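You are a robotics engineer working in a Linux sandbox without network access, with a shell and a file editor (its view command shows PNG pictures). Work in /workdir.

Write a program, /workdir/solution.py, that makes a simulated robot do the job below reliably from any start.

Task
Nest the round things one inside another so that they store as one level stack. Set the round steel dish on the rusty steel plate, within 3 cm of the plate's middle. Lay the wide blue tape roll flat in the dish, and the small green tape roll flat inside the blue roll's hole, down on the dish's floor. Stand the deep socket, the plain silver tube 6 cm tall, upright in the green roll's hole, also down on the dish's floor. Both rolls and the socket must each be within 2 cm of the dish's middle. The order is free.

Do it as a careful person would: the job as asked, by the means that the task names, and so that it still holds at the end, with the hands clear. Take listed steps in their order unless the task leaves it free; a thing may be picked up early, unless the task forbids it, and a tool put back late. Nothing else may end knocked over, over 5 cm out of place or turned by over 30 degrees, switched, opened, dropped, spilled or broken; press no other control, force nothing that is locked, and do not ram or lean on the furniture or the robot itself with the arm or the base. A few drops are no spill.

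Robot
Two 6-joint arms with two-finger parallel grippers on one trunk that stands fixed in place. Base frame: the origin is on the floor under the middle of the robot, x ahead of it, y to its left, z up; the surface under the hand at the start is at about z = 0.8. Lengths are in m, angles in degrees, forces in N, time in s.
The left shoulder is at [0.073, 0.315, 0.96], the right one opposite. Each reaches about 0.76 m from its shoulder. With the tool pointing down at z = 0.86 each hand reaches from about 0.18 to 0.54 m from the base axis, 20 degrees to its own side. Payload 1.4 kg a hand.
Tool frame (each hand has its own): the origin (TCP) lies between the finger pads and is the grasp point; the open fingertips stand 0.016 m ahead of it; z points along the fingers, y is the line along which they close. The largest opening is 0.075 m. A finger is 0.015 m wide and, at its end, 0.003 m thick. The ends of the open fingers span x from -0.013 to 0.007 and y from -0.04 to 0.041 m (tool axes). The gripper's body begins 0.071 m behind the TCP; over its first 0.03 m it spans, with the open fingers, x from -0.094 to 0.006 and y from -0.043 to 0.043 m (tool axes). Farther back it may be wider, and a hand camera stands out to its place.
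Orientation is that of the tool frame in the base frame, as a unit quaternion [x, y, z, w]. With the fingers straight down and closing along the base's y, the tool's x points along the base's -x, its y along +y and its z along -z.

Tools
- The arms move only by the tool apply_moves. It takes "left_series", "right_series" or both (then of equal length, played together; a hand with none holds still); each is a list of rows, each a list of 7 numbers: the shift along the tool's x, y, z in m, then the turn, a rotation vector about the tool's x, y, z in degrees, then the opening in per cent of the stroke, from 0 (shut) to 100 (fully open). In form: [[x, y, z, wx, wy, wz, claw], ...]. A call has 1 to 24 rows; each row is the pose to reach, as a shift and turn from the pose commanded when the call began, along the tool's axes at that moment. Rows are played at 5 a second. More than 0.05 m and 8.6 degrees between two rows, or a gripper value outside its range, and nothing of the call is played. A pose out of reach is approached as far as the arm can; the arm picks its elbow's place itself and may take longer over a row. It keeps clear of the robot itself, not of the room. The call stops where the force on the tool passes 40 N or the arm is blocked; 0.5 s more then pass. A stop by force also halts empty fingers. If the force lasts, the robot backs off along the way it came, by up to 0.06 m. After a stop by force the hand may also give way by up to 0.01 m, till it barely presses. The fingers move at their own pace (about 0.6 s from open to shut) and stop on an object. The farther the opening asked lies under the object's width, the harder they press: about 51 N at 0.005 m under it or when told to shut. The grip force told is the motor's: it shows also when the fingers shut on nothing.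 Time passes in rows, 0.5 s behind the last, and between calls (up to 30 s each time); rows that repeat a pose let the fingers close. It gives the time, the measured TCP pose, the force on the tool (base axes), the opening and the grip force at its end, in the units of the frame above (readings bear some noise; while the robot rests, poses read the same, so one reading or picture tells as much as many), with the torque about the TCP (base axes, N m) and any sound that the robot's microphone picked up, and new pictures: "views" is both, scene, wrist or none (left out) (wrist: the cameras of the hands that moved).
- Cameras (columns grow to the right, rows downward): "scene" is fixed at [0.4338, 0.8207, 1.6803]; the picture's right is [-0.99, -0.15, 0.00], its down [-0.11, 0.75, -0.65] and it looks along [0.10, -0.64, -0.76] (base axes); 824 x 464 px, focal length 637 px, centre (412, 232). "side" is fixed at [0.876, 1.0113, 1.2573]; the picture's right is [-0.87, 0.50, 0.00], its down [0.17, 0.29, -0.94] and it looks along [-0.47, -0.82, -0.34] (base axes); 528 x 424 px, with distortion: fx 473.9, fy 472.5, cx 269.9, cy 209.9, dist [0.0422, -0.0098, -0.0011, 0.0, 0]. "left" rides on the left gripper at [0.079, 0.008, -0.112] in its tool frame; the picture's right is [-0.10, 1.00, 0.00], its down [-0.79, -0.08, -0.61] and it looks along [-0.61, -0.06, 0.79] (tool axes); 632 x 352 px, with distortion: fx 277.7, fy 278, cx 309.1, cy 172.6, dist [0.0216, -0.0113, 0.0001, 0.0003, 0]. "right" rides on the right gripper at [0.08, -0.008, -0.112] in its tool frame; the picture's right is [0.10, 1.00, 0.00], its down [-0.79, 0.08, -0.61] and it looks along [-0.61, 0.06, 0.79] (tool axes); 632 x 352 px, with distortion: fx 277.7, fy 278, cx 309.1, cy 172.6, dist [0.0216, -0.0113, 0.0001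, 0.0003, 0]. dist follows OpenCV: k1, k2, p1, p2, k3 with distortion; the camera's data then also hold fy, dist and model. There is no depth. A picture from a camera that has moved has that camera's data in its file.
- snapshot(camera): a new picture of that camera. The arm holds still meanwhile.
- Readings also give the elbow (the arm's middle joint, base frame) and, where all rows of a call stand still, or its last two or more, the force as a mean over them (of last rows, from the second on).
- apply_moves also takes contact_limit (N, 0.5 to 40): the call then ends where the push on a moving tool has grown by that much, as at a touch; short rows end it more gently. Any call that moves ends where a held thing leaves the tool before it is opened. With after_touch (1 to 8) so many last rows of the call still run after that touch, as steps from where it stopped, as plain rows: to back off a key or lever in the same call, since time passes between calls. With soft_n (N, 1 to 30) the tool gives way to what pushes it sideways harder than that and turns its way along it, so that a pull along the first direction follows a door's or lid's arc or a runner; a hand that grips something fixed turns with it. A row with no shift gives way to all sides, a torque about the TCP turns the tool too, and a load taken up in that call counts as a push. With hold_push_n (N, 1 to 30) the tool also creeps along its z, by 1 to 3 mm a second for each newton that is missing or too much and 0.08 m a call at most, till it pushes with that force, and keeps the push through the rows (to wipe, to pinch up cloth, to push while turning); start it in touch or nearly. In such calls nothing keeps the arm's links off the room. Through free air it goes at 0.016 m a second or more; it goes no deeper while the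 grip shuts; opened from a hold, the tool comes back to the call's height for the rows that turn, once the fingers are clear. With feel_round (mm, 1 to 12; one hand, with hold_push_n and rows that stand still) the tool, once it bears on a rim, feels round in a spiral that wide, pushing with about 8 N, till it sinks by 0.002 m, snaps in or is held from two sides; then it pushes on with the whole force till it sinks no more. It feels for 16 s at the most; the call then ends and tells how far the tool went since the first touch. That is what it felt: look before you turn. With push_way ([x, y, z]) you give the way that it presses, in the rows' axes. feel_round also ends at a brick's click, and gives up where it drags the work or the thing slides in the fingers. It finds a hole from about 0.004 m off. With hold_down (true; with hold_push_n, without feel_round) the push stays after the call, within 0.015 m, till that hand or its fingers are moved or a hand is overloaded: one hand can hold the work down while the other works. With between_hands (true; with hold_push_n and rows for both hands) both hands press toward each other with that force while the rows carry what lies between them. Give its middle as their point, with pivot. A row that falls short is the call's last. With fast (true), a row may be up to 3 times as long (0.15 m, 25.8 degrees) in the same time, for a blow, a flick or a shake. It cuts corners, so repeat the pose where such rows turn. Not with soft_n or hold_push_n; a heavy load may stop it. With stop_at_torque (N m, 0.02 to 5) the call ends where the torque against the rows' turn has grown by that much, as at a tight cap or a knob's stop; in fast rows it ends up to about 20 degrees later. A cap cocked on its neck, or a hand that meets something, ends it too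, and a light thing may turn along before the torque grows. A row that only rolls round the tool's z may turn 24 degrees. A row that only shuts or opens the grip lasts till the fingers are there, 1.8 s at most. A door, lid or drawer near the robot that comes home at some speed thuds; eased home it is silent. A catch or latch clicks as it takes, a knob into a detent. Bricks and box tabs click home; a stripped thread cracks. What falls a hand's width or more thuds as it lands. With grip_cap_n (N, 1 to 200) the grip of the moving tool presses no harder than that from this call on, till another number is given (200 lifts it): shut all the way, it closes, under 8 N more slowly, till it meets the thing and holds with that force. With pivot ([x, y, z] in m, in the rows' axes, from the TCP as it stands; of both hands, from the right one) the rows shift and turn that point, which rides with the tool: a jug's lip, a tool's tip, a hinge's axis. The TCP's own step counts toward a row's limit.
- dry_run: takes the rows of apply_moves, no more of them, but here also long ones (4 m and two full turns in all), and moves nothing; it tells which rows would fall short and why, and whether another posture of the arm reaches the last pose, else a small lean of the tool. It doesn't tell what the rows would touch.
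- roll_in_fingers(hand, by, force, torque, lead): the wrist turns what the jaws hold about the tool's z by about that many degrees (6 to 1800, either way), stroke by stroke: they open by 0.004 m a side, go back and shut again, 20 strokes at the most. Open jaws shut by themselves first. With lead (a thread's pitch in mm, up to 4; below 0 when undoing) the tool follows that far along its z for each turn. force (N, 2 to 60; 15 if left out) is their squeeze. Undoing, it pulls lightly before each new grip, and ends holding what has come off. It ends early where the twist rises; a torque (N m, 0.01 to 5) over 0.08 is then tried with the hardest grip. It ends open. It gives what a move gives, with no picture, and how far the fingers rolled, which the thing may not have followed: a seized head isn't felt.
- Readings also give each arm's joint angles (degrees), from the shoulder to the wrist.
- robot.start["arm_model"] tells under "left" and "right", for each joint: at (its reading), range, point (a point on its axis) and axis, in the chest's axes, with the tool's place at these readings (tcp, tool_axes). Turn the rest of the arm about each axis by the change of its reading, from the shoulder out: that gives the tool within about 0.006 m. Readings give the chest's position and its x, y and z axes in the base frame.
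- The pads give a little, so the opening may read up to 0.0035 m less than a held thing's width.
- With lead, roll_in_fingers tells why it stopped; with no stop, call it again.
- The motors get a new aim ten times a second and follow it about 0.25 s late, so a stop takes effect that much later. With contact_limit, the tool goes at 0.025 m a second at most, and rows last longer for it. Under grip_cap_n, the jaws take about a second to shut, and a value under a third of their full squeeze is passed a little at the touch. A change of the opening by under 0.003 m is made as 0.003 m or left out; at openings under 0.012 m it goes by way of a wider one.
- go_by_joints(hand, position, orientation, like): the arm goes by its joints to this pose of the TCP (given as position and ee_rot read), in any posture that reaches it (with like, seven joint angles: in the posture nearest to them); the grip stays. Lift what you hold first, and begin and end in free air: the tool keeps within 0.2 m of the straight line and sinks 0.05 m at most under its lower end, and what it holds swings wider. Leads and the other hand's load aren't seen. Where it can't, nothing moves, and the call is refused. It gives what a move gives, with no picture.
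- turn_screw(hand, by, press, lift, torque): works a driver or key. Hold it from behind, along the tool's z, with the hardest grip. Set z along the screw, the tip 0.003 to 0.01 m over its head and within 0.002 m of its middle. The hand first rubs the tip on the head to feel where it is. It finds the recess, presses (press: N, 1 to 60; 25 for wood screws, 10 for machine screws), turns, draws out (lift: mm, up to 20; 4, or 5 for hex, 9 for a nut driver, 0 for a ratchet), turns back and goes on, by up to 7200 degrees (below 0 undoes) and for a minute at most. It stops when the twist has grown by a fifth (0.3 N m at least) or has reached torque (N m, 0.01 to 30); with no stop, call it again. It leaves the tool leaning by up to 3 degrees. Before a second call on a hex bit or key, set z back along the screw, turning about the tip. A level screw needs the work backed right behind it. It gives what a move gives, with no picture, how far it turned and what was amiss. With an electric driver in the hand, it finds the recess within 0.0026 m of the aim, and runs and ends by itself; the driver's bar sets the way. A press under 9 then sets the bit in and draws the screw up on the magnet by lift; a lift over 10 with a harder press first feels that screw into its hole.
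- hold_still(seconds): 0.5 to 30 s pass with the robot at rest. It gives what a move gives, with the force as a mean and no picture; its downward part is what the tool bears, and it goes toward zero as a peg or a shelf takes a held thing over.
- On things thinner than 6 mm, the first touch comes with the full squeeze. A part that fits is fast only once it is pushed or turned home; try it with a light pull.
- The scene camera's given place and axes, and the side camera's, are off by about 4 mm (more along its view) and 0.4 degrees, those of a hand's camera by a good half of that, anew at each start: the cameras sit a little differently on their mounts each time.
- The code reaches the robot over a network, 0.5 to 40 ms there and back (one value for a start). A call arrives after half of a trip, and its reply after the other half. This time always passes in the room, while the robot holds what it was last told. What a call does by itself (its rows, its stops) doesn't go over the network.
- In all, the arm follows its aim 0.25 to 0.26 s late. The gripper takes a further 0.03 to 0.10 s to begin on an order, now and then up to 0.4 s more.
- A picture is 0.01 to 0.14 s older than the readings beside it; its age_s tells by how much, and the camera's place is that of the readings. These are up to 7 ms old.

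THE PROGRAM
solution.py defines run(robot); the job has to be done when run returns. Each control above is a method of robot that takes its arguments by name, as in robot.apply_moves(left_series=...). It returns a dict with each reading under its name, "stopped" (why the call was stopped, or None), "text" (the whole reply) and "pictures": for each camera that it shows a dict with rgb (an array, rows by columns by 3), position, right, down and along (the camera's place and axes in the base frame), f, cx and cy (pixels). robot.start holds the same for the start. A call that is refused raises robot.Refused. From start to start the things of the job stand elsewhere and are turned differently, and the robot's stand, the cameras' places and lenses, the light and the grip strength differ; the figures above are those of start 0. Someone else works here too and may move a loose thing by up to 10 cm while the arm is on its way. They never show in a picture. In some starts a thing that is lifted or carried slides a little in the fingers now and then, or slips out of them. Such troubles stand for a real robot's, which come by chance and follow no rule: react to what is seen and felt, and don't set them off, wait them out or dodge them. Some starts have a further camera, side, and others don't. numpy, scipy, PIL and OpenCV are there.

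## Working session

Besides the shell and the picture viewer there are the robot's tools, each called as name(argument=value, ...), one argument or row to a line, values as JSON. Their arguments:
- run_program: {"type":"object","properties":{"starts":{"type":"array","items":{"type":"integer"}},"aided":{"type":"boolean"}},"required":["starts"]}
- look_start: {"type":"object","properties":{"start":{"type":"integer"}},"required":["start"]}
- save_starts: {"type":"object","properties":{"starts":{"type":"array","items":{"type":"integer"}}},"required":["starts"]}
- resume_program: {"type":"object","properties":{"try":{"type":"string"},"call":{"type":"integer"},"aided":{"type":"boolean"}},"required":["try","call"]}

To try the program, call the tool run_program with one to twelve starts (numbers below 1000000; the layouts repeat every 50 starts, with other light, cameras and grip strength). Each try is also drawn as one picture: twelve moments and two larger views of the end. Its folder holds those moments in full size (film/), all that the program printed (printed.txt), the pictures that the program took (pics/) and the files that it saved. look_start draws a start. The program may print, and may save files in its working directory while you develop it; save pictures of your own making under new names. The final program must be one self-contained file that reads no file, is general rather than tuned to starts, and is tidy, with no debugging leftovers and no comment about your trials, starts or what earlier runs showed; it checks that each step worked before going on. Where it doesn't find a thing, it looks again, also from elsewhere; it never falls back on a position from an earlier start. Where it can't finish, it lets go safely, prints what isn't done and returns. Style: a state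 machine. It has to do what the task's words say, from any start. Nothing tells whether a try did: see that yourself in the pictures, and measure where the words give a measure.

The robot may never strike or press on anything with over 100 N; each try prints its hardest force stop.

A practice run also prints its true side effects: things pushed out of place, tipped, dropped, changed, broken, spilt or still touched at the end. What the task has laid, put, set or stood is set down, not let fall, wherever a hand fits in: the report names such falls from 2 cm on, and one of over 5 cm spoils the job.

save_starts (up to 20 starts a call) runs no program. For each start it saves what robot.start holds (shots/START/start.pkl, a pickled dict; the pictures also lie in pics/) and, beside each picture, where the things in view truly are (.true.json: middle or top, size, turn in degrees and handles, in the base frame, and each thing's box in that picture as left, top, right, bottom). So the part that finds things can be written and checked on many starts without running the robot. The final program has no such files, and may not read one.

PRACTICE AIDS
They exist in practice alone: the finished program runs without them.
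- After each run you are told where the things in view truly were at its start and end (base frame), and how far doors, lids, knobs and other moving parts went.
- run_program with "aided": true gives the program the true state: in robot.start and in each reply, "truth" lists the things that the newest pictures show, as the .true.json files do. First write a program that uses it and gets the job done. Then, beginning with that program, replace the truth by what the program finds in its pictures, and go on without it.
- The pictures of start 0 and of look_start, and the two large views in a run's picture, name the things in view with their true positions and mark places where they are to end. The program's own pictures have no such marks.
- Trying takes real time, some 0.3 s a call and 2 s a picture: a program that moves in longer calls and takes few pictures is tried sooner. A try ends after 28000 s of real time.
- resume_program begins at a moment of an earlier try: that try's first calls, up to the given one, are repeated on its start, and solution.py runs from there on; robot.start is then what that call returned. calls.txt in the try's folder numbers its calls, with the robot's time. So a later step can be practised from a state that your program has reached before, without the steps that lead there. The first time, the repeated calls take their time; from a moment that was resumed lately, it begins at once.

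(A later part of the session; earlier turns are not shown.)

```bash
cd /workdir && ls && cat build.sh && cat src/a_geo.py && cat src/b_vision.py
```

```text
__pycache__
build.sh
cal1.py
cal2.py
cal3.py
core.py
cs1.py
cs10.py
cs11.py
cs12.py
cs13.py
cs14.py
cs15.py
cs16.py
cs2.py
cs3.py
cs4.py
cs5.py
cs6.py
cs7.py
cs8.py
cs9.py
dev.py
devhooks.py
e1.py
e2.py
explib.py
fitk.py
fv.py
kin.py
lg.sh
log.pkl
mock.py
mont.py
parse4.py
pics
runs
shots
solution.py
src
src_ctx2
start0
t1.py
t2.py
t3.py
t4.py
t5.py
t6.py
tab.py
v
watchdog.py
x_caldata.py
#!/bin/bash
# ./build.sh [extra dev file]
cd /workdir; cat src/*.py > core.py
if [ -n "$1" ]; then cat core.py watchdog.py "$@" > solution.py; else cp core.py solution.py; fi
python3 -m py_compile solution.py
"""Nests a steel dish, two tape rolls and a deep socket on a rusty plate.

Each hand first calibrates its pose readings against the grain of the table.
A state machine then takes one thing at a time through find, grasp, place and
check, in the order dish, green roll, blue roll, socket. Things are measured by
fitting their outlines to the pictures, on the table as well as in the fingers.

Poses are 4 x 4 matrices in the base frame, lengths are in metres and angles in
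degrees. The origin of a thing is the middle of its underside.
"""
import itertools
from dataclasses import dataclass, replace
from enum import Enum, auto

import cv2
import numpy as np
from scipy.spatial.transform import Rotation

TABLE = 0.8
UP = np.array([0.0, 0.0, 1.0])


# ---------------------------------------------------------------- poses

def shift(x, y=None, z=None):
    offset = np.asarray(x) if y is None else np.stack(np.broadcast_arrays(x, y, z), -1)
    pose = np.tile(np.eye(4), offset.shape[:-1] + (1, 1))
    pose[..., :3, 3] = offset
    return pose


def turn(axis, degrees):
    c, s = np.cos(np.radians(degrees)), np.sin(np.radians(degrees))
    i, j = {"x": (1, 2), "y": (2, 0), "z": (0, 1)}[axis]
    pose = np.tile(np.eye(4), np.shape(degrees) + (1, 1))
    pose[..., i, i], pose[..., i, j], pose[..., j, i], pose[..., j, j] = c, -s, s, c
    return pose


def inverse(pose):
    return np.linalg.inv(pose)


def carry(pose, points):
    """Points moved by a pose, or by each pose of a stack."""
    offset = pose[:3, 3] if pose.ndim == 2 else pose[..., None, :3, 3]
    return np.asarray(points) @ np.swapaxes(pose[..., :3, :3], -1, -2) + offset


def nudge(step, about=np.zeros(3)):
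    """The motion by step (a shift and a rotation vector) about a point."""
    pose = shift(about + step[:3])
    pose[:3, :3] = Rotation.from_rotvec(step[3:], degrees=True).as_matrix()
    return pose @ shift(-about)


def difference(pose, origin):
    """The step that takes origin to pose, in base axes."""
    rotation = Rotation.from_matrix(pose[:3, :3] @ origin[:3, :3].T)
    return np.r_[pose[:3, 3] - origin[:3, 3], rotation.as_rotvec(degrees=True)]


def raised(pose, height):
    return shift(0, 0, height) @ pose


def aimed(heading, tilt, roll=0.0):
    """A tool's orientation: fingers down, then tilted forward along the heading."""
    return turn("z", heading) @ turn("y", 180 - tilt) @ turn("z", roll)


def slope(pose):
    return np.degrees(np.arccos(min(1.0, abs(pose[2, 2]))))


def apart(a, b):
    return np.linalg.norm(a[:2, 3] - b[:2, 3])


def unit(vectors):
    return vectors / (np.linalg.norm(vectors, axis=-1, keepdims=True) + 1e-12)


# ---------------------------------------------------------------- shapes

@dataclass
class Edge:
    """Points on an outline, with its direction and the way out of the thing."""
    points: np.ndarray
    along: np.ndarray
    outward: np.ndarray
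    channel: str


def circle(radius, z, channel, count, sense=1, keep=None):
    angles = np.linspace(0, 2 * np.pi, count, endpoint=False)
    radial = np.c_[np.cos(angles), np.sin(angles), np.zeros(count)]
    if keep:
        radial = radial[keep(radial)]
    return Edge(radial * radius + z * UP, np.cross(UP, radial), sense * radial, channel)


def line(start, end, outward, channel, count):
    start, end = np.asarray(start, float), np.asarray(end, float)
    points = start + np.linspace(0.06, 0.94, count)[:, None] * (end - start)
    return Edge(points, np.tile(unit(end - start), (count, 1)), np.tile(outward, (count, 1)), channel)


def clip_rays(points, eye, axis, low, high):
    """The span of each ray from a point (0) to the eye (1) that lies in a slab."""
    run = eye[axis] - points[..., axis]
    run = np.where(np.abs(run) < 1e-9, 1e-9, run)
    a, b = (low - points[..., axis]) / run, (high - points[..., axis]) / run
    return np.maximum(np.minimum(a, b), 0), np.minimum(np.maximum(a, b), 1)


@dataclass(frozen=True)
class Round:
    """An upright tube."""
    name: str
    outer: float
    inner: float
    height: float

    @property
    def reach(self):
        return self.outer + 0.02

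    def distance(self, points):
        gaps = np.stack([np.hypot(points[..., 0], points[..., 1]) - self.outer,
                         np.abs(points[..., 2] - self.height / 2) - self.height / 2])
        return np.linalg.norm(np.maximum(gaps, 0), axis=0) + np.minimum(gaps.max(0), 0)

    def hides(self, points, eye, grow):
        first, last = clip_rays(points, eye, 2, -grow, self.height + grow)
        start, run = points[..., :2], eye[:2] - points[..., :2]
        nearest = np.clip(-(start * run).sum(-1) / ((run * run).sum(-1) + 1e-12), first, last)
        least, *ends = (np.linalg.norm(start + t[..., None] * run, axis=-1) for t in (nearest, first, last))
        return (first < last) & (least < self.outer + grow) & (np.maximum(*ends) > self.inner - grow)

    def skin(self):
        return np.vstack([circle(self.outer, z, "", 16).points for z in (0, self.height)])


@dataclass(frozen=True)
class Roll(Round):
    core: float
    colour: str

    def outline(self, eye):
        face = self.height if eye[2] > self.height / 2 else 0.0
        return [circle(self.core, face, self.colour, 56, sense=-1),
                circle(self.outer, face, self.colour, 72, keep=lambda n: n @ eye < self.outer),
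                circle(self.outer, self.height - face, self.colour, 36, keep=lambda n: n @ eye > 1.1 * self.outer)]


@dataclass(frozen=True)
class Dish(Round):
    floor: float
    floor_radius: float

    def hides(self, points, eye, grow):
        base = Round("", (self.outer + self.floor_radius) / 2, -1.0, self.floor - 0.004)
        return super().hides(points, eye, grow) | base.hides(points, eye, grow)

    def outline(self, eye):
        return [circle(self.outer - 0.0006, self.height, "any", 96),
                circle(self.floor_radius, self.floor, "any", 48)]


class Socket(Round):
    def outline(self, eye):
        end = self.height if eye[2] > self.height / 2 else 0.0
        edges = [circle(self.outer, end, "any", 32),
                 circle(self.outer, self.height - end, "any", 24, keep=lambda n: n @ eye > self.outer)]
        if abs(eye[2] - end) > 0.3 * np.linalg.norm(eye[:2]):
            edges.append(circle(self.inner, end, "any", 24))
        spread = np.arccos(min(1.0, self.outer / np.linalg.norm(eye[:2])))
        for angle in np.arctan2(eye[1], eye[0]) + np.array([-spread, spread]):
            radial = np.array([np.cos(angle), np.sin(angle), 0])
            edges.append(line(radial * self.outer, radial * self.outer + self.height * UP, radial, "any", 24))
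        return edges


@dataclass(frozen=True)
class Block:
    name: str
    length: float
    width: float
    height: float

    @property
    def reach(self):
        return np.hypot(self.length, self.width) / 2

    def bounds(self):
        return np.array([[-self.length, -self.width, 0], [self.length, self.width, 2 * self.height]]) / 2

    def distance(self, points):
        low, high = self.bounds()
        gaps = np.maximum(low - points, points - high)
        return np.linalg.norm(np.maximum(gaps, 0), axis=-1) + np.minimum(gaps.max(-1), 0)

    def hides(self, points, eye, grow):
        low, high = self.bounds()
        spans = np.array([clip_rays(points, eye, k, low[k] - grow, high[k] + grow) for k in range(3)])
        return spans[:, 0].max(0) < spans[:, 1].min(0)

    def outline(self, eye):
        corners = np.array([[1, 1, 0], [-1, 1, 0], [-1, -1, 0], [1, -1, 0]]) * (self.bounds()[1] - 0.0006)
        edges = []
        for a, b in zip(corners, np.roll(corners, -1, axis=0)):
            outward = unit(a + b)
            level = 0 if (eye - a) @ outward > 0 else self.height
            edges.append(line(a + level * UP, b + level * UP, outward, "any", 28))
        return edges


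PLATE = Block("rusty plate", 0.17, 0.11, 0.012)
DISH = Dish("steel dish", 0.075, 0.072, 0.042, floor=0.014, floor_radius=0.063)
BLUE = Roll("blue roll", 0.056, 0.038, 0.025, core=0.041, colour="blue")
GREEN = Roll("green roll", 0.031, 0.0175, 0.019, core=0.0205, colour="green")
SOCKET = Socket("socket", 0.0125, 0.0095, 0.06)
CARTON = Block("cardboard box", 0.38, 0.315, 0.21)
CLUTTER = Block("tall things in the box", 0.25, 0.315, 0.36)
PLANK = Block("plank", 0.9, 0.2, 0.04)
BENCH = Block("bench", 1.0, 3.0, TABLE)
STAND = Block("robot's stand", 0.4, 1.0, 0.93)
PAIL = Round("red pail", 0.155, 0.0, 0.37)


class Fingers:
    """The gripper's fingers at an opening, in the tool frame."""
    height = 0.0

    def __init__(self, width):
        self.width = width

    def edges(self, side):
        """The outer and the inner edge of a finger as its camera sees them, tip first."""
        thickness = np.array([0.0034, 0.0053, 0.0073, 0.0127, 0.0236])
        outer = np.c_[[0.0057] * 5, side * (self.width / 2 + thickness), [0.0132, 0.0027, -0.0093, -0.0233, -0.0493]]
        inner = np.c_[[-0.0076, -0.0145, -0.0256, -0.0394], [side * (self.width / 2 + 0.0005)] * 4,
                      [0.0137, 0.0067, -0.0093, -0.0313]]
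        return outer, inner

    def outline(self, eye):
        return [line(a, b, [0, side * sense, 0], "dark", 10) for side in (-1, 1)
                for edge, sense in zip(self.edges(side), (1, -1)) for a, b in zip(edge, edge[1:])]

    def hides(self, points, eye, grow):
        return np.zeros(len(points), bool)

    def balls(self):
        """Rows of x, y, z and a radius that stand for the whole hand, with a margin where it is bulky."""
        rows = [(0.089, 0, -0.12, 0.022), (0.05, 0, -0.122, 0.016), (-0.106, 0, -0.175, 0.05),
                (-0.044, 0, -0.12, 0.04), (-0.044, 0, -0.167, 0.045)]
        for side in (-1, 1):
            outer, inner = self.edges(side)
            rows += [(0.006, side * (self.width / 2 + 0.003), 0.016, 0)]
            rows += [(*point, 0) for point in np.vstack([outer, inner])]
            rows += [(x, side * (self.width / 2 + 0.024), -0.068, 0.02) for x in (-0.008, -0.044, -0.08)]
        return np.array(rows)


# ---------------------------------------------------------------- pictures

class View:
    """A picture, its camera and the pixels that the hand leaves free."""

    def __init__(self, picture, correction=np.eye(4)):
        self.picture = picture
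        pose = shift(picture["position"])
        pose[:3, :3] = Rotation.from_matrix(np.c_[picture["right"], picture["down"], picture["along"]]).as_matrix()
        self.pose = correction @ pose
        self.rgb = cv2.GaussianBlur(picture["rgb"].astype(np.float32), (0, 0), 0.7)
        self.free = np.zeros(self.rgb.shape[:2], np.float32)
        self.free[3:-3, 3:-3] = 1
        self.channels = {}

    @property
    def eye(self):
        return self.pose[:3, 3]

    def project(self, points):
        local = (points - self.eye) @ self.pose[:3, :3]
        x, y = np.moveaxis(np.clip(local[..., :2] / np.maximum(local[..., 2:], 1e-4), -1.6, 1.6), -1, 0)
        k1, k2, p1, p2, k3 = self.picture.get("dist", np.zeros(5))
        r2 = np.minimum(x * x + y * y, 2.5)
        gain = 1 + r2 * (k1 + r2 * (k2 + r2 * k3))
        x, y = x * gain + 2 * p1 * x * y + p2 * (r2 + 2 * x * x), y * gain + 2 * p2 * x * y + p1 * (r2 + 2 * y * y)
        f, fy = self.picture["f"], self.picture.get("fy", self.picture["f"])
        pixels = np.stack([f * x + self.picture["cx"], fy * y + self.picture["cy"]], -1)
        return np.where(local[..., 2:] > 0.01, pixels, -100.0)

    def mask_hand(self, tool, width):
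        parts = [np.array([[0.007, y, z] for y in (-0.08, 0.08) for z in (-0.06, -0.1)])]
        for side in (-1, 1):
            outer, inner = Fingers(width).edges(side)
            parts += [np.vstack([outer[k:k + 2], inner[k:k + 2]]) for k in range(4)]
            parts.append(np.vstack([outer[4], inner[3], outer[4] - 0.015 * UP, [-0.09, side * width / 2, -0.06]]))
        hand = np.zeros(self.free.shape, np.uint8)
        for part in parts:
            cv2.fillConvexPoly(hand, cv2.convexHull(self.project(carry(tool, part)).astype(np.int32)), 1)
        self.free[cv2.dilate(hand, np.ones((9, 9), np.uint8)) > 0] = 0

    def channel(self, name):
        if name not in self.channels:
            r, g, b = np.moveaxis(self.rgb, -1, 0)
            total = r + g + b + 40
            self.channels[name] = {
                "blue": lambda: (b - r) / 60,
                "green": lambda: (g - r) / 30,
                "dark": lambda: -3 * np.log(total),
                "any": lambda: np.dstack([2 * np.log(total), 8 * (r - b) / total]),
                "is blue": lambda: np.clip(10 * (b - np.maximum(r, g)) / total - 0.4, 0, 1),
                "is green": lambda: np.clip(12 * (g - np.maximum(r, b)) / total - 0.1, 0, 1),
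                "is red": lambda: np.clip(6 * (r - 2 * g + b) / total - 0.9, 0, 1),
                "is rust": lambda: np.clip(14 * (r - 2 * g + b) / total - 0.7, 0, 1),
                "is grey": lambda: np.clip(1 - 5 * np.abs(r - b) / total, 0, 1),
            }[name]()
        return self.channels[name]

    def sample(self, image, pixels):
        grid = pixels.astype(np.float32).reshape(len(pixels), -1, 2)
        values = cv2.remap(image, grid, None, cv2.INTER_LINEAR)
        return values.reshape(pixels.shape[:-1] + image.shape[2:])

    def sees(self, points, solids, grow=0.002):
        if not len(points):
            return np.zeros(0, bool)
        visible = self.sample(self.free, self.project(points)) > 0.99
        for shape, pose in solids:
            back = inverse(pose)
            visible &= ~shape.hides(carry(back, points), carry(back, self.eye), grow)
        return visible


class Plan:
    """A view redrawn as seen from straight above, for things at one height."""

    def __init__(self, view, area, z, step, solids):
        (x0, x1), (y0, y1) = area
        x, y = np.meshgrid(np.arange(x0, x1, step), np.arange(y0, y1, step))
        self.view, self.step = view, step
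        self.points = np.dstack([x, y, np.full_like(x, z)])
        self.pixels = view.project(self.points)
        self.seen = (view.sees(self.points, solids) & (view.eye[2] > z + 0.02)).astype(np.float32)

    def image(self, channel):
        return self.view.sample(self.view.channel(channel), self.pixels)

    def offsets(self, reach):
        ticks = self.step * np.arange(-int(reach / self.step), int(reach / self.step) + 1)
        return np.meshgrid(ticks, ticks)

    def mean(self, image, stencil, least=0.35):
        """The mean under the stencil at each place; low where too little of it is seen."""
        def total(values):
            return cv2.filter2D(values.astype(np.float32), -1, kernel, borderType=cv2.BORDER_CONSTANT)
        kernel = (stencil / np.abs(stencil).sum()).astype(np.float32)
        summed = total(image * self.seen)
        kernel = np.abs(kernel)
        return summed / np.maximum(total(self.seen), least)

    def ring(self, channel, inner, outer):
        radius = np.hypot(*self.offsets(outer))
        return self.mean(self.image(channel), (radius >= inner) & (radius <= outer))

    def edge(self, normals, stencil):
        """How well edges with these normals (as angles) lie under the stencil."""
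        image = cv2.GaussianBlur(self.image("any"), (0, 0), 1)
        gx, gy = (cv2.Sobel(image, -1, *order, scale=0.125) for order in ((1, 0), (0, 1)))
        power = (gx * gx + gy * gy).sum(-1) + 0.01
        straight, slanted = (gx * gx - gy * gy).sum(-1) / power, 2 * (gx * gy).sum(-1) / power
        parts = ((straight, stencil * np.cos(2 * normals)), (slanted, stencil * np.sin(2 * normals)))
        return sum(self.mean(image, part, 0.6) * np.abs(part).sum() for image, part in parts) / stencil.sum()

    def round_edge(self, radius):
        x, y = self.offsets(radius + 2 * self.step)
        return self.edge(np.arctan2(y, x), np.abs(np.hypot(x, y) - radius) < self.step)

    def oblong(self, length, width, heading):
        """Stencils of an oblong: its inside, its border, the border's normals and its surroundings."""
        x, y = self.offsets(np.hypot(length, width) / 2 + 0.015)
        angle = np.radians(heading)
        u = np.abs(x * np.cos(angle) + y * np.sin(angle)) - length / 2
        v = np.abs(y * np.cos(angle) - x * np.sin(angle)) - width / 2
        gap = np.maximum(u, v)
        return gap < 0, np.abs(gap) < self.step, angle + (v > u) * np.pi / 2, (gap > 0.003) & (gap < 0.015)

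    def peaks(self, score, least, count=2):
        score = score.copy()
        for _ in range(count):
            index = np.unravel_index(score.argmax(), score.shape)
            if score[index] < least:
                return
            yield float(score[index]), index
            score[np.linalg.norm(self.points - self.points[index], axis=-1) < 0.03] = -1


# ---------------------------------------------------------------- fitting outlines

RESTING = np.diag([0.03, 0.03, 0.002, 0.8, 0.8, 10])
SEATED = np.diag([0.004, 0.004, 0.0007, 0.5, 0.5, 5])
LOOSE = np.diag([0.008, 0.008, 0.008, 10, 10, 5])


@dataclass
class Fit:
    pose: np.ndarray
    share: float    # of the visible outline that lies on edges of the picture
    shown: float    # of the outline that is visible


def find_edges(view, pixels, normals, channel, span):
    """The offset along each normal to the best edge, and whether there is one."""
    steps = np.arange(-span - 1, span + 1.1, 0.5)
    across = normals[:, ::-1] * [1, -1]
    spots = pixels[:, None] + steps[:, None] * normals[:, None]
    profile = sum(view.sample(view.channel(channel), spots + k * across[:, None]) for k in (-1.2, 0, 1.2)) / 3
    drop = profile[:, :-2] - profile[:, 2:]
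    strength = np.linalg.norm(drop, axis=-1) if drop.ndim == 3 else drop
    left, middle, right = strength[:, :-2], strength[:, 1:-1], strength[:, 2:]
    valid = (middle >= left) & (middle > right) & (middle > 0.1)
    valid &= view.sample(view.free, spots[:, 2:-2]) > 0.99
    if channel in ("blue", "green"):
        valid &= view.sample(view.channel("is " + channel), spots[:, 2:-2] - 2.5 * normals[:, None]) > 0.1
    merit = valid * np.sqrt(np.abs(middle)) * np.exp(-0.5 * (steps[2:-2] / (0.8 * span)) ** 2)
    best = np.arange(len(pixels)), merit.argmax(1)
    fine = 0.25 * (right - left)[best] / np.maximum((2 * middle - left - right)[best], 1e-6)
    return steps[2:-2][best[1]] + np.clip(fine, -0.25, 0.25), valid[best]


def refine(slopes, offsets, state, scales):
    """The change of a state (in units of its spread) that best explains offsets with outliers among them."""
    change = np.zeros(len(state))
    for scale in scales:
        weight = 0.5 / (1 + ((offsets - slopes @ change) / scale) ** 2) ** 2
        change = np.linalg.solve(slopes.T @ (slopes * weight[:, None]) + np.eye(len(state)),
                                 slopes.T @ (weight * offsets) - state)
    return change


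def fit(shape, guess, view, solids, spread, spans=(12, 8, 5, 3, 3, 2), about=None, start=np.zeros(6)):
    """Moves a shape from the guess, by about spread at most, till its outline matches the view."""
    middle = carry(guess, [0, 0, shape.height / 2]) if about is None else about
    state, share, shown = start.copy(), 0.0, 0.0
    for span in spans:
        pose = nudge(spread @ state, middle) @ guess
        probes = np.array([nudge(spread @ (state + delta), middle) @ guess for delta in 1e-3 * np.eye(6)])
        slopes, offsets, visible, total = [np.zeros((0, 6))], [np.zeros(0)], 0, 0
        for edge in shape.outline(carry(inverse(pose), view.eye)):
            points = carry(pose, edge.points)
            keep = view.sees(points, solids) & view.sees(points, [(shape, pose)], -0.001)
            visible, total = visible + keep.sum(), total + len(keep)
            if keep.any():
                local = edge.points[keep]
                pixels, ahead, outside = (view.project(carry(pose, local + 1e-4 * way))
                                          for way in (0, edge.along[keep], edge.outward[keep]))
                normals = unit(ahead - pixels)[:, ::-1] * [1, -1]
                normals *= np.where(((outside - pixels) * normals).sum(1) < 0, -1, 1)[:, None]
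                offset, found = find_edges(view, pixels, normals, edge.channel, span)
                moved = ((view.project(carry(probes, local)) - pixels) * normals).sum(-1)
                slopes.append(1e3 * moved.T[found])
                offsets.append(offset[found])
        slopes, offsets = np.vstack(slopes), np.concatenate(offsets)
        share, shown = (np.abs(offsets) < 1.3).sum() / max(visible, 20), visible / total
        state += refine(slopes, offsets, state, span * np.array([0.7, 0.5, 0.35, 0.35]))
    return Fit(nudge(spread @ state, middle) @ guess, share, shown)


def fit_widely(shape, guess, view, solids, spread, about=None):
    """The best of fits that begin all round the guess."""
    best = fit(shape, guess, view, solids, spread, about=about)
    for start in np.random.default_rng(0).normal(size=(14, 6)):
        if best.share < 0.85:
            found = fit(shape, guess, view, solids, spread, (16, 12, 9, 7, 5, 3, 3, 2), about, start)
            best = max(best, found, key=lambda entry: entry.share * entry.shown ** 0.3)
    return best


# ---------------------------------------------------------------- searching

def propose(shape, view, area, base, solids):
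    """Likely poses, with their scores, of a shape that rests level at the height base."""
    step = 0.001 if shape is SOCKET else 0.002
    plan = Plan(view, area, base + shape.height, step, solids)
    if not plan.seen.any():
        return []
    headings = np.zeros(plan.seen.shape)
    if shape is PLATE:
        scores, grey = [], plan.image("is grey")
        for heading in range(0, 180, 6):
            inside, border, normals, around = plan.oblong(PLATE.length, PLATE.width, heading)
            scores.append(plan.edge(normals, border) + plan.mean(plan.image("dark") / 6 + grey, inside, 0.01)
                          - plan.mean(plan.image("dark") / 6 + grey, around, 0.01))
        rust = plan.ring("is rust", 0, 0.04)
        score, headings = np.minimum(3 * rust, 1) * np.max(scores, 0), 6 * np.argmax(scores, 0)
    elif shape is DISH:
        grey = plan.ring("is grey", 0, 0.068) - plan.ring("is grey", 0.078, 0.092)
        score = plan.round_edge(DISH.outer - 0.001) + grey
    elif shape is SOCKET:
        score = (plan.round_edge(SOCKET.outer) + plan.round_edge(SOCKET.inner)) * plan.ring("is grey", 0, 0.012)
    else:
        colour = "is " + shape.colour
        score = plan.ring(colour, shape.core, shape.outer) - plan.ring(colour, 0, shape.inner)
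    return [(value, shift(*plan.points[index][:2], base) @ turn("z", headings[index]))
            for value, index in plan.peaks(score, 0.3)]


def find_carton(views):
    """The pose of the cardboard box, from its light rim round a dark inside."""
    area = (0.3, 1.3), (-0.6, 0.5)
    plans = [Plan(view, area, TABLE + CARTON.height, 0.003, []) for view in views]
    best = 0.0, None
    for heading in range(-12, 13, 3):
        score = 0
        for plan in plans:
            _, rim, normals, _ = plan.oblong(CARTON.length - 0.006, CARTON.width - 0.006, heading)
            _, within, _, _ = plan.oblong(CARTON.length - 0.03, CARTON.width - 0.03, heading)
            lit = plan.image("dark") / 3 + plan.image("is grey")
            size = (len(rim) - len(within)) // 2
            contrast = np.pad(within, size) / within.sum() - rim / rim.sum()
            score = score + plan.edge(normals, rim) + plan.mean(lit - np.median(lit[plan.seen > 0]), contrast, 0.6)
        for value, index in plans[0].peaks(score, best[0], 1):
            best = value, shift(*plans[0].points[index][:2], TABLE) @ turn("z", heading)
    return best


def find_pail(views, solids):
    """The pose of the red pail, from red just inside its silhouette and none just outside."""
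    x, y = np.meshgrid(np.arange(0.4, 1.0, 0.008), np.arange(-0.8, 0.8, 0.008))
    feet = np.c_[x.ravel(), y.ravel(), np.full(x.size, TABLE)]
    feet = feet[np.min([shape.distance(carry(inverse(pose), feet)) for shape, pose in solids], 0) > 0.12]
    score = np.zeros(len(feet))
    for view in views:
        toward = (view.eye - feet) * [1, 1, 0]
        heading = np.arctan2(toward[:, 1], toward[:, 0])
        flank = np.arccos(np.minimum(0.135 / np.linalg.norm(toward, axis=1), 1))
        for height, part in [(0, part) for part in np.linspace(-0.8, 0.8, 13)] + list(itertools.product(
                np.linspace(0.02, 0.34, 9), (-1, 1))):
            radial = np.c_[np.cos(heading + part * flank), np.sin(heading + part * flank), 0 * flank]
            for gap in (0.008, 0.02):
                inside, outside = (feet + height * UP + (0.125 + 0.06 * height + way) * radial for way in (-gap, gap))
                red = [view.sample(view.channel("is red"), view.project(points)) for points in (inside, outside)]
                score += view.sees(inside, solids) * view.sees(outside, solids) * (red[0] - red[1])
    return shift(feet[score.argmax()])


# ---------------------------------------------------------------- the grain of the bench

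def grain(view, solids):
    """Marks in the wood: their places on the bench, as this view has them, and their descriptors."""
    x, y, _ = view.eye + view.pose[:3, 2] * min(0.3, (view.eye[2] - TABLE) / max(0.1, -view.pose[2, 2]))
    plan = Plan(view, ((x - 0.3, x + 0.25), (y - 0.3, y + 0.3)), TABLE, 0.0008, [])
    image = cv2.createCLAHE(3, (8, 8)).apply(view.sample(view.picture["rgb"][..., 1].copy(), plan.pixels))
    marks, descriptors = cv2.SIFT_create(2500, contrastThreshold=0.01, edgeThreshold=15).detectAndCompute(
        image, plan.seen.astype(np.uint8))
    if len(marks) < 12:
        return np.zeros((0, 3)), None
    places = plan.points[0, 0] + plan.step * np.array([(*mark.pt, 0) for mark in marks])
    clear = view.sees(places, solids, 0.02)
    return places[clear], descriptors[clear]


def match(first, second):
    """The places that two views give to a sample of the marks that both show."""
    (here, words), (there, others) = first, second
    if min(len(here), len(there)) >= 12:
        pairs = np.array([(here[best.queryIdx], there[best.trainIdx])
                          for best, rival in cv2.BFMatcher().knnMatch(words, others, 2)
                          if best.distance < 0.8 * rival.distance]).reshape(-1, 2, 3)
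        pairs = pairs[np.linalg.norm(pairs[:, 0] - pairs[:, 1], axis=1) < 0.05]
        if len(pairs) >= 12:
            _, agree = cv2.findHomography(pairs[:, 0, :2].copy(), pairs[:, 1, :2].copy(), cv2.RANSAC, 0.0012)
            if agree is not None and agree.sum() >= 12:
                return np.random.default_rng(0).permutation(pairs[agree[:, 0] > 0])[:16]
    return np.zeros((0, 2, 3))
```

```bash
cd /workdir && cat src/c_arm.py && cat src/d_plan.py
```

```text
# ---------------------------------------------------------------- the arms

LOWEST = np.array([-148, -88, 2, -88, 2, -118])
HIGHEST = np.array([173, 118, 175, 88, 178, 118])
HOME = np.array([0, 26.8, 93.2, 59.7, 90, 0])            # the posture in which the tool's place reads true
FRICTION = np.array([0.2, 0.75, 0.6, 0.4, 0.35, 0.3])    # by which each joint trails its aim
DROOP = np.array([0, 0.3, 0, 0.5, 0, 0])                 # of each joint, with its link held out level
PLAY = 0.12                                              # of each joint, from one move to the next
ERROR_SPREAD = np.array([0.35, 0.25, 0.25, 2.5, 2, 2.5] + [0.001] * 3 + [0.25] * 3)
STROKE = 0.075
CAMERA = np.array([0.08, 0.0, -0.112])


class Setback(Exception):
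    """A step that did not go as planned."""


class Linkage:
    """The kinematics of one arm and the errors of its readings. All of it works on stacks."""

    def __init__(self, side):
        self.sign = 1 if side == "right" else -1
        self.base = np.array([0.06, -0.3 * self.sign, 0.96])
        self.mount = np.eye(4)    # the fingers' place as the camera sees it
        self.assume(np.zeros(12))

    def assume(self, errors):
        """Takes on the joints' offsets and the shift and turn of the hand."""
        self.bias, self.wrist = errors[:6], nudge(errors[6:])
        self.origin = shift(self.forward(HOME)[:3, 3] - self.forward(HOME + self.offsets(HOME))[:3, 3])

    def offsets(self, joints):
        return self.bias + DROOP * np.sin(np.radians(np.cumsum(joints * [0, 1, 1, 1, 0, 0], -1)))

    def frames(self, joints):
        q = np.moveaxis(joints, -1, 0)
        return list(itertools.accumulate([
            shift(self.base) @ turn("z", self.sign * q[0]),
            shift(0.02, 0, 0) @ turn("y", q[1]),
            shift(0, 0, 0.264) @ turn("y", q[2]),
            shift(-0.06, 0, 0.245) @ turn("y", q[3]),
            shift(0, 0, 0.0738) @ turn("x", self.sign * (q[4] - 90)),
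            turn("z", self.sign * q[5]) @ shift(0.0438, 0, 0.1667)], np.matmul))

    def forward(self, joints):
        return self.frames(joints)[-1]

    def backward(self, poses):
        """The joints at which poses are read; the elbow is straight where they are out of reach."""
        x, y, z = np.moveaxis((poses @ shift(-0.0438, 0, -0.1667))[..., :3, 3] - self.base, -1, 0)
        heading = np.arctan2(y, x)
        axes = turn("z", -np.degrees(heading)) @ poses
        pitch = np.arctan2(axes[..., 0, 2], axes[..., 2, 2]) % (2 * np.pi)
        yaw = np.arcsin(np.clip(-axes[..., 1, 2], -1, 1))
        roll = np.arctan2(axes[..., 1, 0], axes[..., 1, 1])
        out, up = np.hypot(x, y) - 0.02 - 0.0738 * np.sin(pitch), z - 0.0738 * np.cos(pitch)
        upper, lower = 0.264, np.hypot(0.245, 0.06)
        bend = np.arccos(np.clip((out ** 2 + up ** 2 - upper ** 2 - lower ** 2) / (2 * upper * lower), -1, 1))
        shoulder = np.arctan2(out, up) - np.arctan2(lower * np.sin(bend), upper + lower * np.cos(bend))
        elbow = bend + np.arctan2(0.06, 0.245)
        return np.degrees(np.stack([self.sign * heading, shoulder, elbow, pitch - shoulder - elbow,
                                    np.pi / 2 + self.sign * yaw, self.sign * roll], -1))

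    def tool_at(self, joints):
        return self.origin @ self.forward(joints + self.offsets(joints)) @ self.wrist

    def joints_for(self, tools):
        joints = self.backward(inverse(self.origin) @ tools @ inverse(self.wrist))
        return joints - self.offsets(joints)

    def correction(self, joints, play=0.0):
        """The motion that takes the camera from where it is read to where it is."""
        return self.tool_at(joints + play) @ inverse(self.forward(joints) @ self.mount)

    def heading(self, point):
        return np.degrees(np.arctan2(point[1] - self.base[1], point[0] - self.base[0]))

    @staticmethod
    def strain(joints):
        """The cost of a posture: infinite at the joints' limits and with the elbow straight."""
        room = np.minimum(np.minimum(joints - LOWEST, HIGHEST - joints).min(-1), (joints[..., 2] - 18) / 2)
        cost = ((joints[..., 4] - 90) / 35) ** 2 + (joints[..., 5] / 80) ** 2 + 12 / np.maximum(room, 1)
        return np.where(room > 3, cost, np.inf)

    def calibrate(self, postures, eyes, matches):
        """Finds the errors with which all views agree on the places of marks on the bench."""
        which = np.vstack([np.tile(key, (len(pairs), 1)) for key, pairs in matches.items()])
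        rays = np.vstack(list(matches.values())) - eyes[which]
        spread = 0.003 * np.linalg.norm(rays, axis=-1).mean(1, keepdims=True)
        undo = inverse(self.correction(postures))

        def gaps(state):
            self.assume(state[:12] * ERROR_SPREAD)
            moves = self.correction(postures, PLAY * state[12:].reshape(-1, 6)) @ undo
            eye = carry(moves, eyes[:, None])[which, 0]
            ray = (moves[which, :3, :3] @ rays[..., None])[..., 0]
            spots = eye + ray * (TABLE - eye[..., 2:]) / ray[..., 2:]
            return ((spots[:, 0, :2] - spots[:, 1, :2]) / spread).ravel()

        state = np.zeros(12 + postures.size)
        for scale in (60, 20, 8, 4, 3):
            offsets = gaps(state)
            slopes = np.array([(offsets - gaps(state + delta)) * 1e3 for delta in 1e-3 * np.eye(len(state))]).T
            state += refine(slopes, offsets, state, (scale, scale))
        self.assume(state[:12] * ERROR_SPREAD)


class Arm(Linkage):
    """An arm on the robot. It leads each joint by its friction and learns the sag under a load."""

    def __init__(self, robot, side):
        super().__init__(side)
        self.robot, self.side = robot, side
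        self.read(robot.start)
        self.aim = self.joints
        self.sag = np.zeros(6)
        self.opening = self.width
        self.load = None    # the held shape and its pose in the tool frame

    def read(self, reply):
        self.width = reply[self.side + "_width"]
        joints = np.delete(np.array(reply[self.side + "_joint angles"], float), 2)
        places = self.forward(joints + np.vstack([np.zeros(6), 0.1 * np.eye(6)]))[:, :3, 3]
        slopes = (places[1:] - places[0]).T / 0.1
        miss = reply[self.side + "_position"] - places[0]
        self.joints = joints + slopes.T @ np.linalg.solve(slopes @ slopes.T + 1e-6 * np.eye(3), miss)

    @property
    def tool(self):
        return self.tool_at(self.joints)

    def held(self):
        return [(self.load[0], self.tool @ self.load[1])] if self.load else []

    def picture(self):
        return self.robot.snapshot(camera=self.side)["pictures"][self.side]

    def view(self, picture=None, joints=None):
        """The corrected view of the hand's camera: a new one, or that of an earlier picture."""
        if picture is None:
            picture, joints = self.picture(), self.joints
        view = View(picture, self.correction(joints))
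        view.mask_hand(self.tool_at(joints), self.width)
        return view

    def find_fingers(self, pictures):
        """Measures where the fingers stand before the camera, from pictures with different backgrounds."""
        mean = np.mean([picture["rgb"] for picture in pictures], axis=0)
        view = View(dict(pictures[-1], rgb=mean), inverse(self.forward(self.joints)))
        found = fit(Fingers(self.width), np.eye(4), view, [], np.diag([0.002] * 3 + [0.2] * 3), (16, 12, 8, 5, 3, 2))
        if found.share > 0.5:
            self.mount = found.pose

    def balls(self, joints, opening):
        """The centres and radii of balls that stand for the hand, its load and the links."""
        rows = Fingers(opening).balls()
        if self.load:
            skin = carry(self.load[1], self.load[0].skin())
            rows = np.vstack([rows, np.c_[skin, np.zeros(len(skin))]])
        elbow, wrist = (frame[..., None, :3, 3] for frame in self.frames(joints)[2:4])
        forearm = elbow + np.linspace(0, 1, 5)[:, None] * (wrist - elbow)
        return np.concatenate([carry(self.tool_at(joints), rows[:, :3]), forearm], -2), np.r_[rows[:, 3], [0.055] * 5]

    def clearance(self, joints, solids, opening=None):
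        centres, radii = self.balls(joints, self.opening if opening is None else opening)
        return np.min([(shape.distance(carry(inverse(pose), centres)) - radii).min(-1) for shape, pose in solids], 0)

    def play(self, aims):
        moves = inverse(self.forward(self.aim)) @ self.forward(np.array(aims))
        turns = Rotation.from_matrix(moves[:, :3, :3]).as_rotvec(degrees=True)
        rows = np.c_[moves[:, :3, 3], turns, np.full(len(moves), np.clip(100 * self.opening / STROKE, 0, 100))]
        reply = self.robot.apply_moves(**{self.side + "_series": rows.tolist()})
        self.read(reply)
        self.aim = aims[-1]
        if reply["stopped"]:
            self.aim = self.joints
            raise Setback(f"the {self.side} arm stopped: {reply['stopped']}")

    def anchor(self):
        """Gives the arm an absolute aim where it stands, so that the relative rows start from a known pose."""
        pose = self.forward(self.joints)
        reply = self.robot.go_by_joints(hand=self.side, position=pose[:3, 3].tolist(),
                                        orientation=Rotation.from_matrix(pose[:3, :3]).as_quat().tolist(),
                                        like=np.insert(self.joints, 2, 0).tolist())
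        self.aim, self.sag = self.joints, np.zeros(6)
        self.read(reply)

    def grip(self, opening):
        self.opening = opening
        self.play([self.aim] * 3)

    def relax(self):
        """Aims at where the arm stands, so that it does not spring when the fingers open."""
        self.sag = np.zeros(6)
        self.play([(self.aim + self.joints) / 2, self.joints, self.joints])

    def follow(self, postures, step=0.03, free=True):
        """Goes through postures, easing in and out. In free air it learns the sag from where it ends."""
        corners = np.vstack([self.joints, postures])
        path = np.vstack([np.linspace(a, b, 8, endpoint=False) for a, b in zip(corners, corners[1:])] + [corners[-1]])
        places = self.forward(path)[:, :3, 3]
        turned = np.diff(np.c_[path[:, 0], path[:, 1:4].sum(1), path[:, 4:]], axis=0)
        rows = np.maximum(np.linalg.norm(np.diff(places, axis=0), axis=1) / step, np.linalg.norm(turned, axis=1) / 5)
        rows = np.r_[0, np.cumsum(rows + 1e-9)]
        calls = int(np.ceil(1.5 * rows[-1] / 22))
        for call in range(calls):
            time = np.linspace(0, 1, int(np.ceil(1.5 * rows[-1] / calls)) + 2)[1:]
            marks = (call + time * time * (3 - 2 * time)) * rows[-1] / calls
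            goals = np.array([np.interp(marks, rows, column) for column in path.T]).T
            aims, last, way, lead = [], self.joints, np.zeros(6), self.aim - self.joints
            for goal in [*goals, goals[-1]]:
                moving = np.abs(goal - last) > np.where(way == np.sign(goal - last), 0, 0.15)
                way, last = np.where(moving, np.sign(goal - last), way), np.where(moving, goal, last)
                earlier, lead = lead, np.where(way != 0, self.sag + FRICTION * way, lead)
                aims.append(last + (earlier + lead) / 2)
            self.play(aims)
            if np.abs(last - self.joints).max() > 7:
                raise Setback(f"the {self.side} arm is held back")
            if free:
                self.sag = np.clip(self.sag + 0.6 * (way != 0) * (last - self.joints), -3, 3)

    def miss(self, tool, weights=(1, 1, 1)):
        return np.linalg.norm((self.tool[:3, 3] - tool[:3, 3]) * weights)

    def glide(self, tool, step=0.012, free=True):
        """Takes the tool along a straight line."""
        start = self.tool
        way = difference(tool, start)
        postures = self.joints_for(np.array([nudge(way * part, start[:3, 3]) @ start for part in (0.25, 0.5, 0.75, 1)]))
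        self.follow(np.clip(postures, LOWEST + [1, 1, 15, 1, 1, 1], HIGHEST - 1), step, free)

    def settle(self, tool, within=0.0015, weights=(1, 1, 0.5)):
        for _ in range(5):
            if self.miss(tool, weights) > within:
                self.glide(tool)

    def travel(self, goal, solids):
        """Goes to a posture by the shortest clear way, lifted and drawn in as far as that takes."""
        ends = np.array([self.joints, goal])
        tools = self.tool_at(ends)
        inward = unit((self.base - tools[:, :3, 3]) * [1, 1, 0])
        least = np.minimum(self.clearance(ends, solids) - 0.004, 0.015)
        routes = [(0.0, ends)]
        for level, *pulls in itertools.product(tools[:, 2, 3].min() + np.array([0, 0.02, 0.04, 0.07, 0.11, 0.16, 0.22, 0.3]),
                                               *[(0, 0.05, 0.1, 0.17, 0.25)] * 2):
            steps = inward * np.array(pulls)[:, None] + np.maximum(level - tools[:, 2:3, 3], 0) * UP
            vias = np.clip(self.joints_for(shift(steps) @ tools), LOWEST + 4, HIGHEST - 4)
            if (vias[:, 2] > 22).all() and (np.abs(vias[:, 0] - ends[:, 0]) < 25).all():
                routes.append((np.linalg.norm(steps * [1, 1, 2], axis=1).sum() + 0.01, np.vstack([ends[0], vias, goal])))
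        for _, route in sorted(routes, key=lambda entry: entry[0]):
            path = np.vstack([np.linspace(a, b, 2 + int(np.abs(b - a).max() / 1.5)) for a, b in zip(route, route[1:])])
            beyond = np.linalg.norm(self.tool_at(path)[:, None, :3, 3] - tools[:, :3, 3], axis=-1)
            if (self.clearance(path, solids) > np.minimum((least + 0.1 * beyond).min(1), 0.015)).all():
                return self.follow(route[1:], 0.022 if self.load else 0.03)
        raise Setback(f"no clear way for the {self.side} arm")


# ---------------------------------------------------------------- ways to hold things

HOVER = 0.045
PAD = np.array([-0.003, 0.0, 0.007])    # the middle of a finger's pad, in the tool frame


@dataclass
class Grasp:
    tool: np.ndarray    # in the thing's frame
    width: float        # of what the fingers close on
    opening: float      # on the way in
    release: float      # on letting go
    cost: float
    exit: np.ndarray    # from the grasp to the pose above it, in base axes


def pinch(point, tilt, lean=0.0):
    return shift(point) @ turn("x", lean) @ aimed(0, tilt) @ shift(-PAD)


def grasps(shape):
    """The dish and the blue roll are taken by their wall, the others across their width."""
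    tilts = range(5, 51, 5)
    if shape is DISH:
        ways = [(pinch((0, side * 0.07, 0.032), tilt, -side * 16), 0.002, 0.032, 0.02, tilt)
                for tilt in tilts for side in (-1, 1)]
    elif shape is BLUE:
        ways = [(pinch((0, side * 0.047, 0.02), tilt), 0.018, 0.04, 0.023, tilt) for tilt in tilts for side in (-1, 1)]
    elif shape is GREEN:
        ways = [(pinch((0, 0, 0.0135), tilt), 0.062, STROKE, STROKE, tilt) for tilt in tilts]
    else:
        ways = [(pinch((0, 0, 0.041), tilt), 0.025, 0.05, 0.04, tilt) for tilt in range(15, 66, 5)]
    return [Grasp(*way, ((tilt - 10) / 20) ** 2, HOVER * UP) for *way, tilt in ways]


def rim_grasps(socket):
    """Nearly level grasps of the end of the socket that stands out over the box's rim."""
    ways = []
    for tilt in range(58, 91, 4):
        tip = 0.016 * np.cos(np.radians(tilt)) + 0.006 * np.sin(np.radians(tilt))
        tool = shift(0, 0, TABLE + CARTON.height + 0.003 - socket[2, 3] + tip) @ aimed(0, tilt) @ shift(0, 0, -0.007)
        ways.append(Grasp(tool, 0.025, 0.044, 0.044, ((tilt - 66) / 12) ** 2, np.array([-0.02, 0, 0.06])))
    return ways


def cheapest(arm, tools, way, solids, opening, tries=8):
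    """The cost and index of the best of some tool poses that is clear, as is the pose way from it."""
    joints = arm.joints_for(np.stack([tools, shift(way) @ tools], 1))
    costs = arm.strain(joints).max(1)
    order = [k for k in np.argsort(costs)[:tries] if np.isfinite(costs[k])]
    if not order:
        return np.inf, None
    room = arm.clearance(joints[order], solids, opening).min(1)
    costs = np.where(room > 0.001, costs[order] + 0.02 / (np.abs(room) + 0.004), np.inf)
    return costs.min(), order[costs.argmin()]


def best_turn(arm, pose, grasp, way, solids):
    """The cost of the best turn about a thing's axis at which a grasp can be had, and that turn."""
    turns = turn("z", np.arange(0, 360, 5))
    cost, index = cheapest(arm, pose @ turns @ grasp.tool, way, solids, grasp.opening, 14)
    return cost, turns[index or 0]


def viewpoints(point, orientation, distance):
    """Tool poses from which the camera has a point in the part of its picture before the fingers."""
    sight = np.array([-np.sin(np.radians(27)), 0, np.cos(np.radians(27))])
    return shift(point) @ orientation @ shift(-CAMERA - np.multiply.outer(distance, sight))
```

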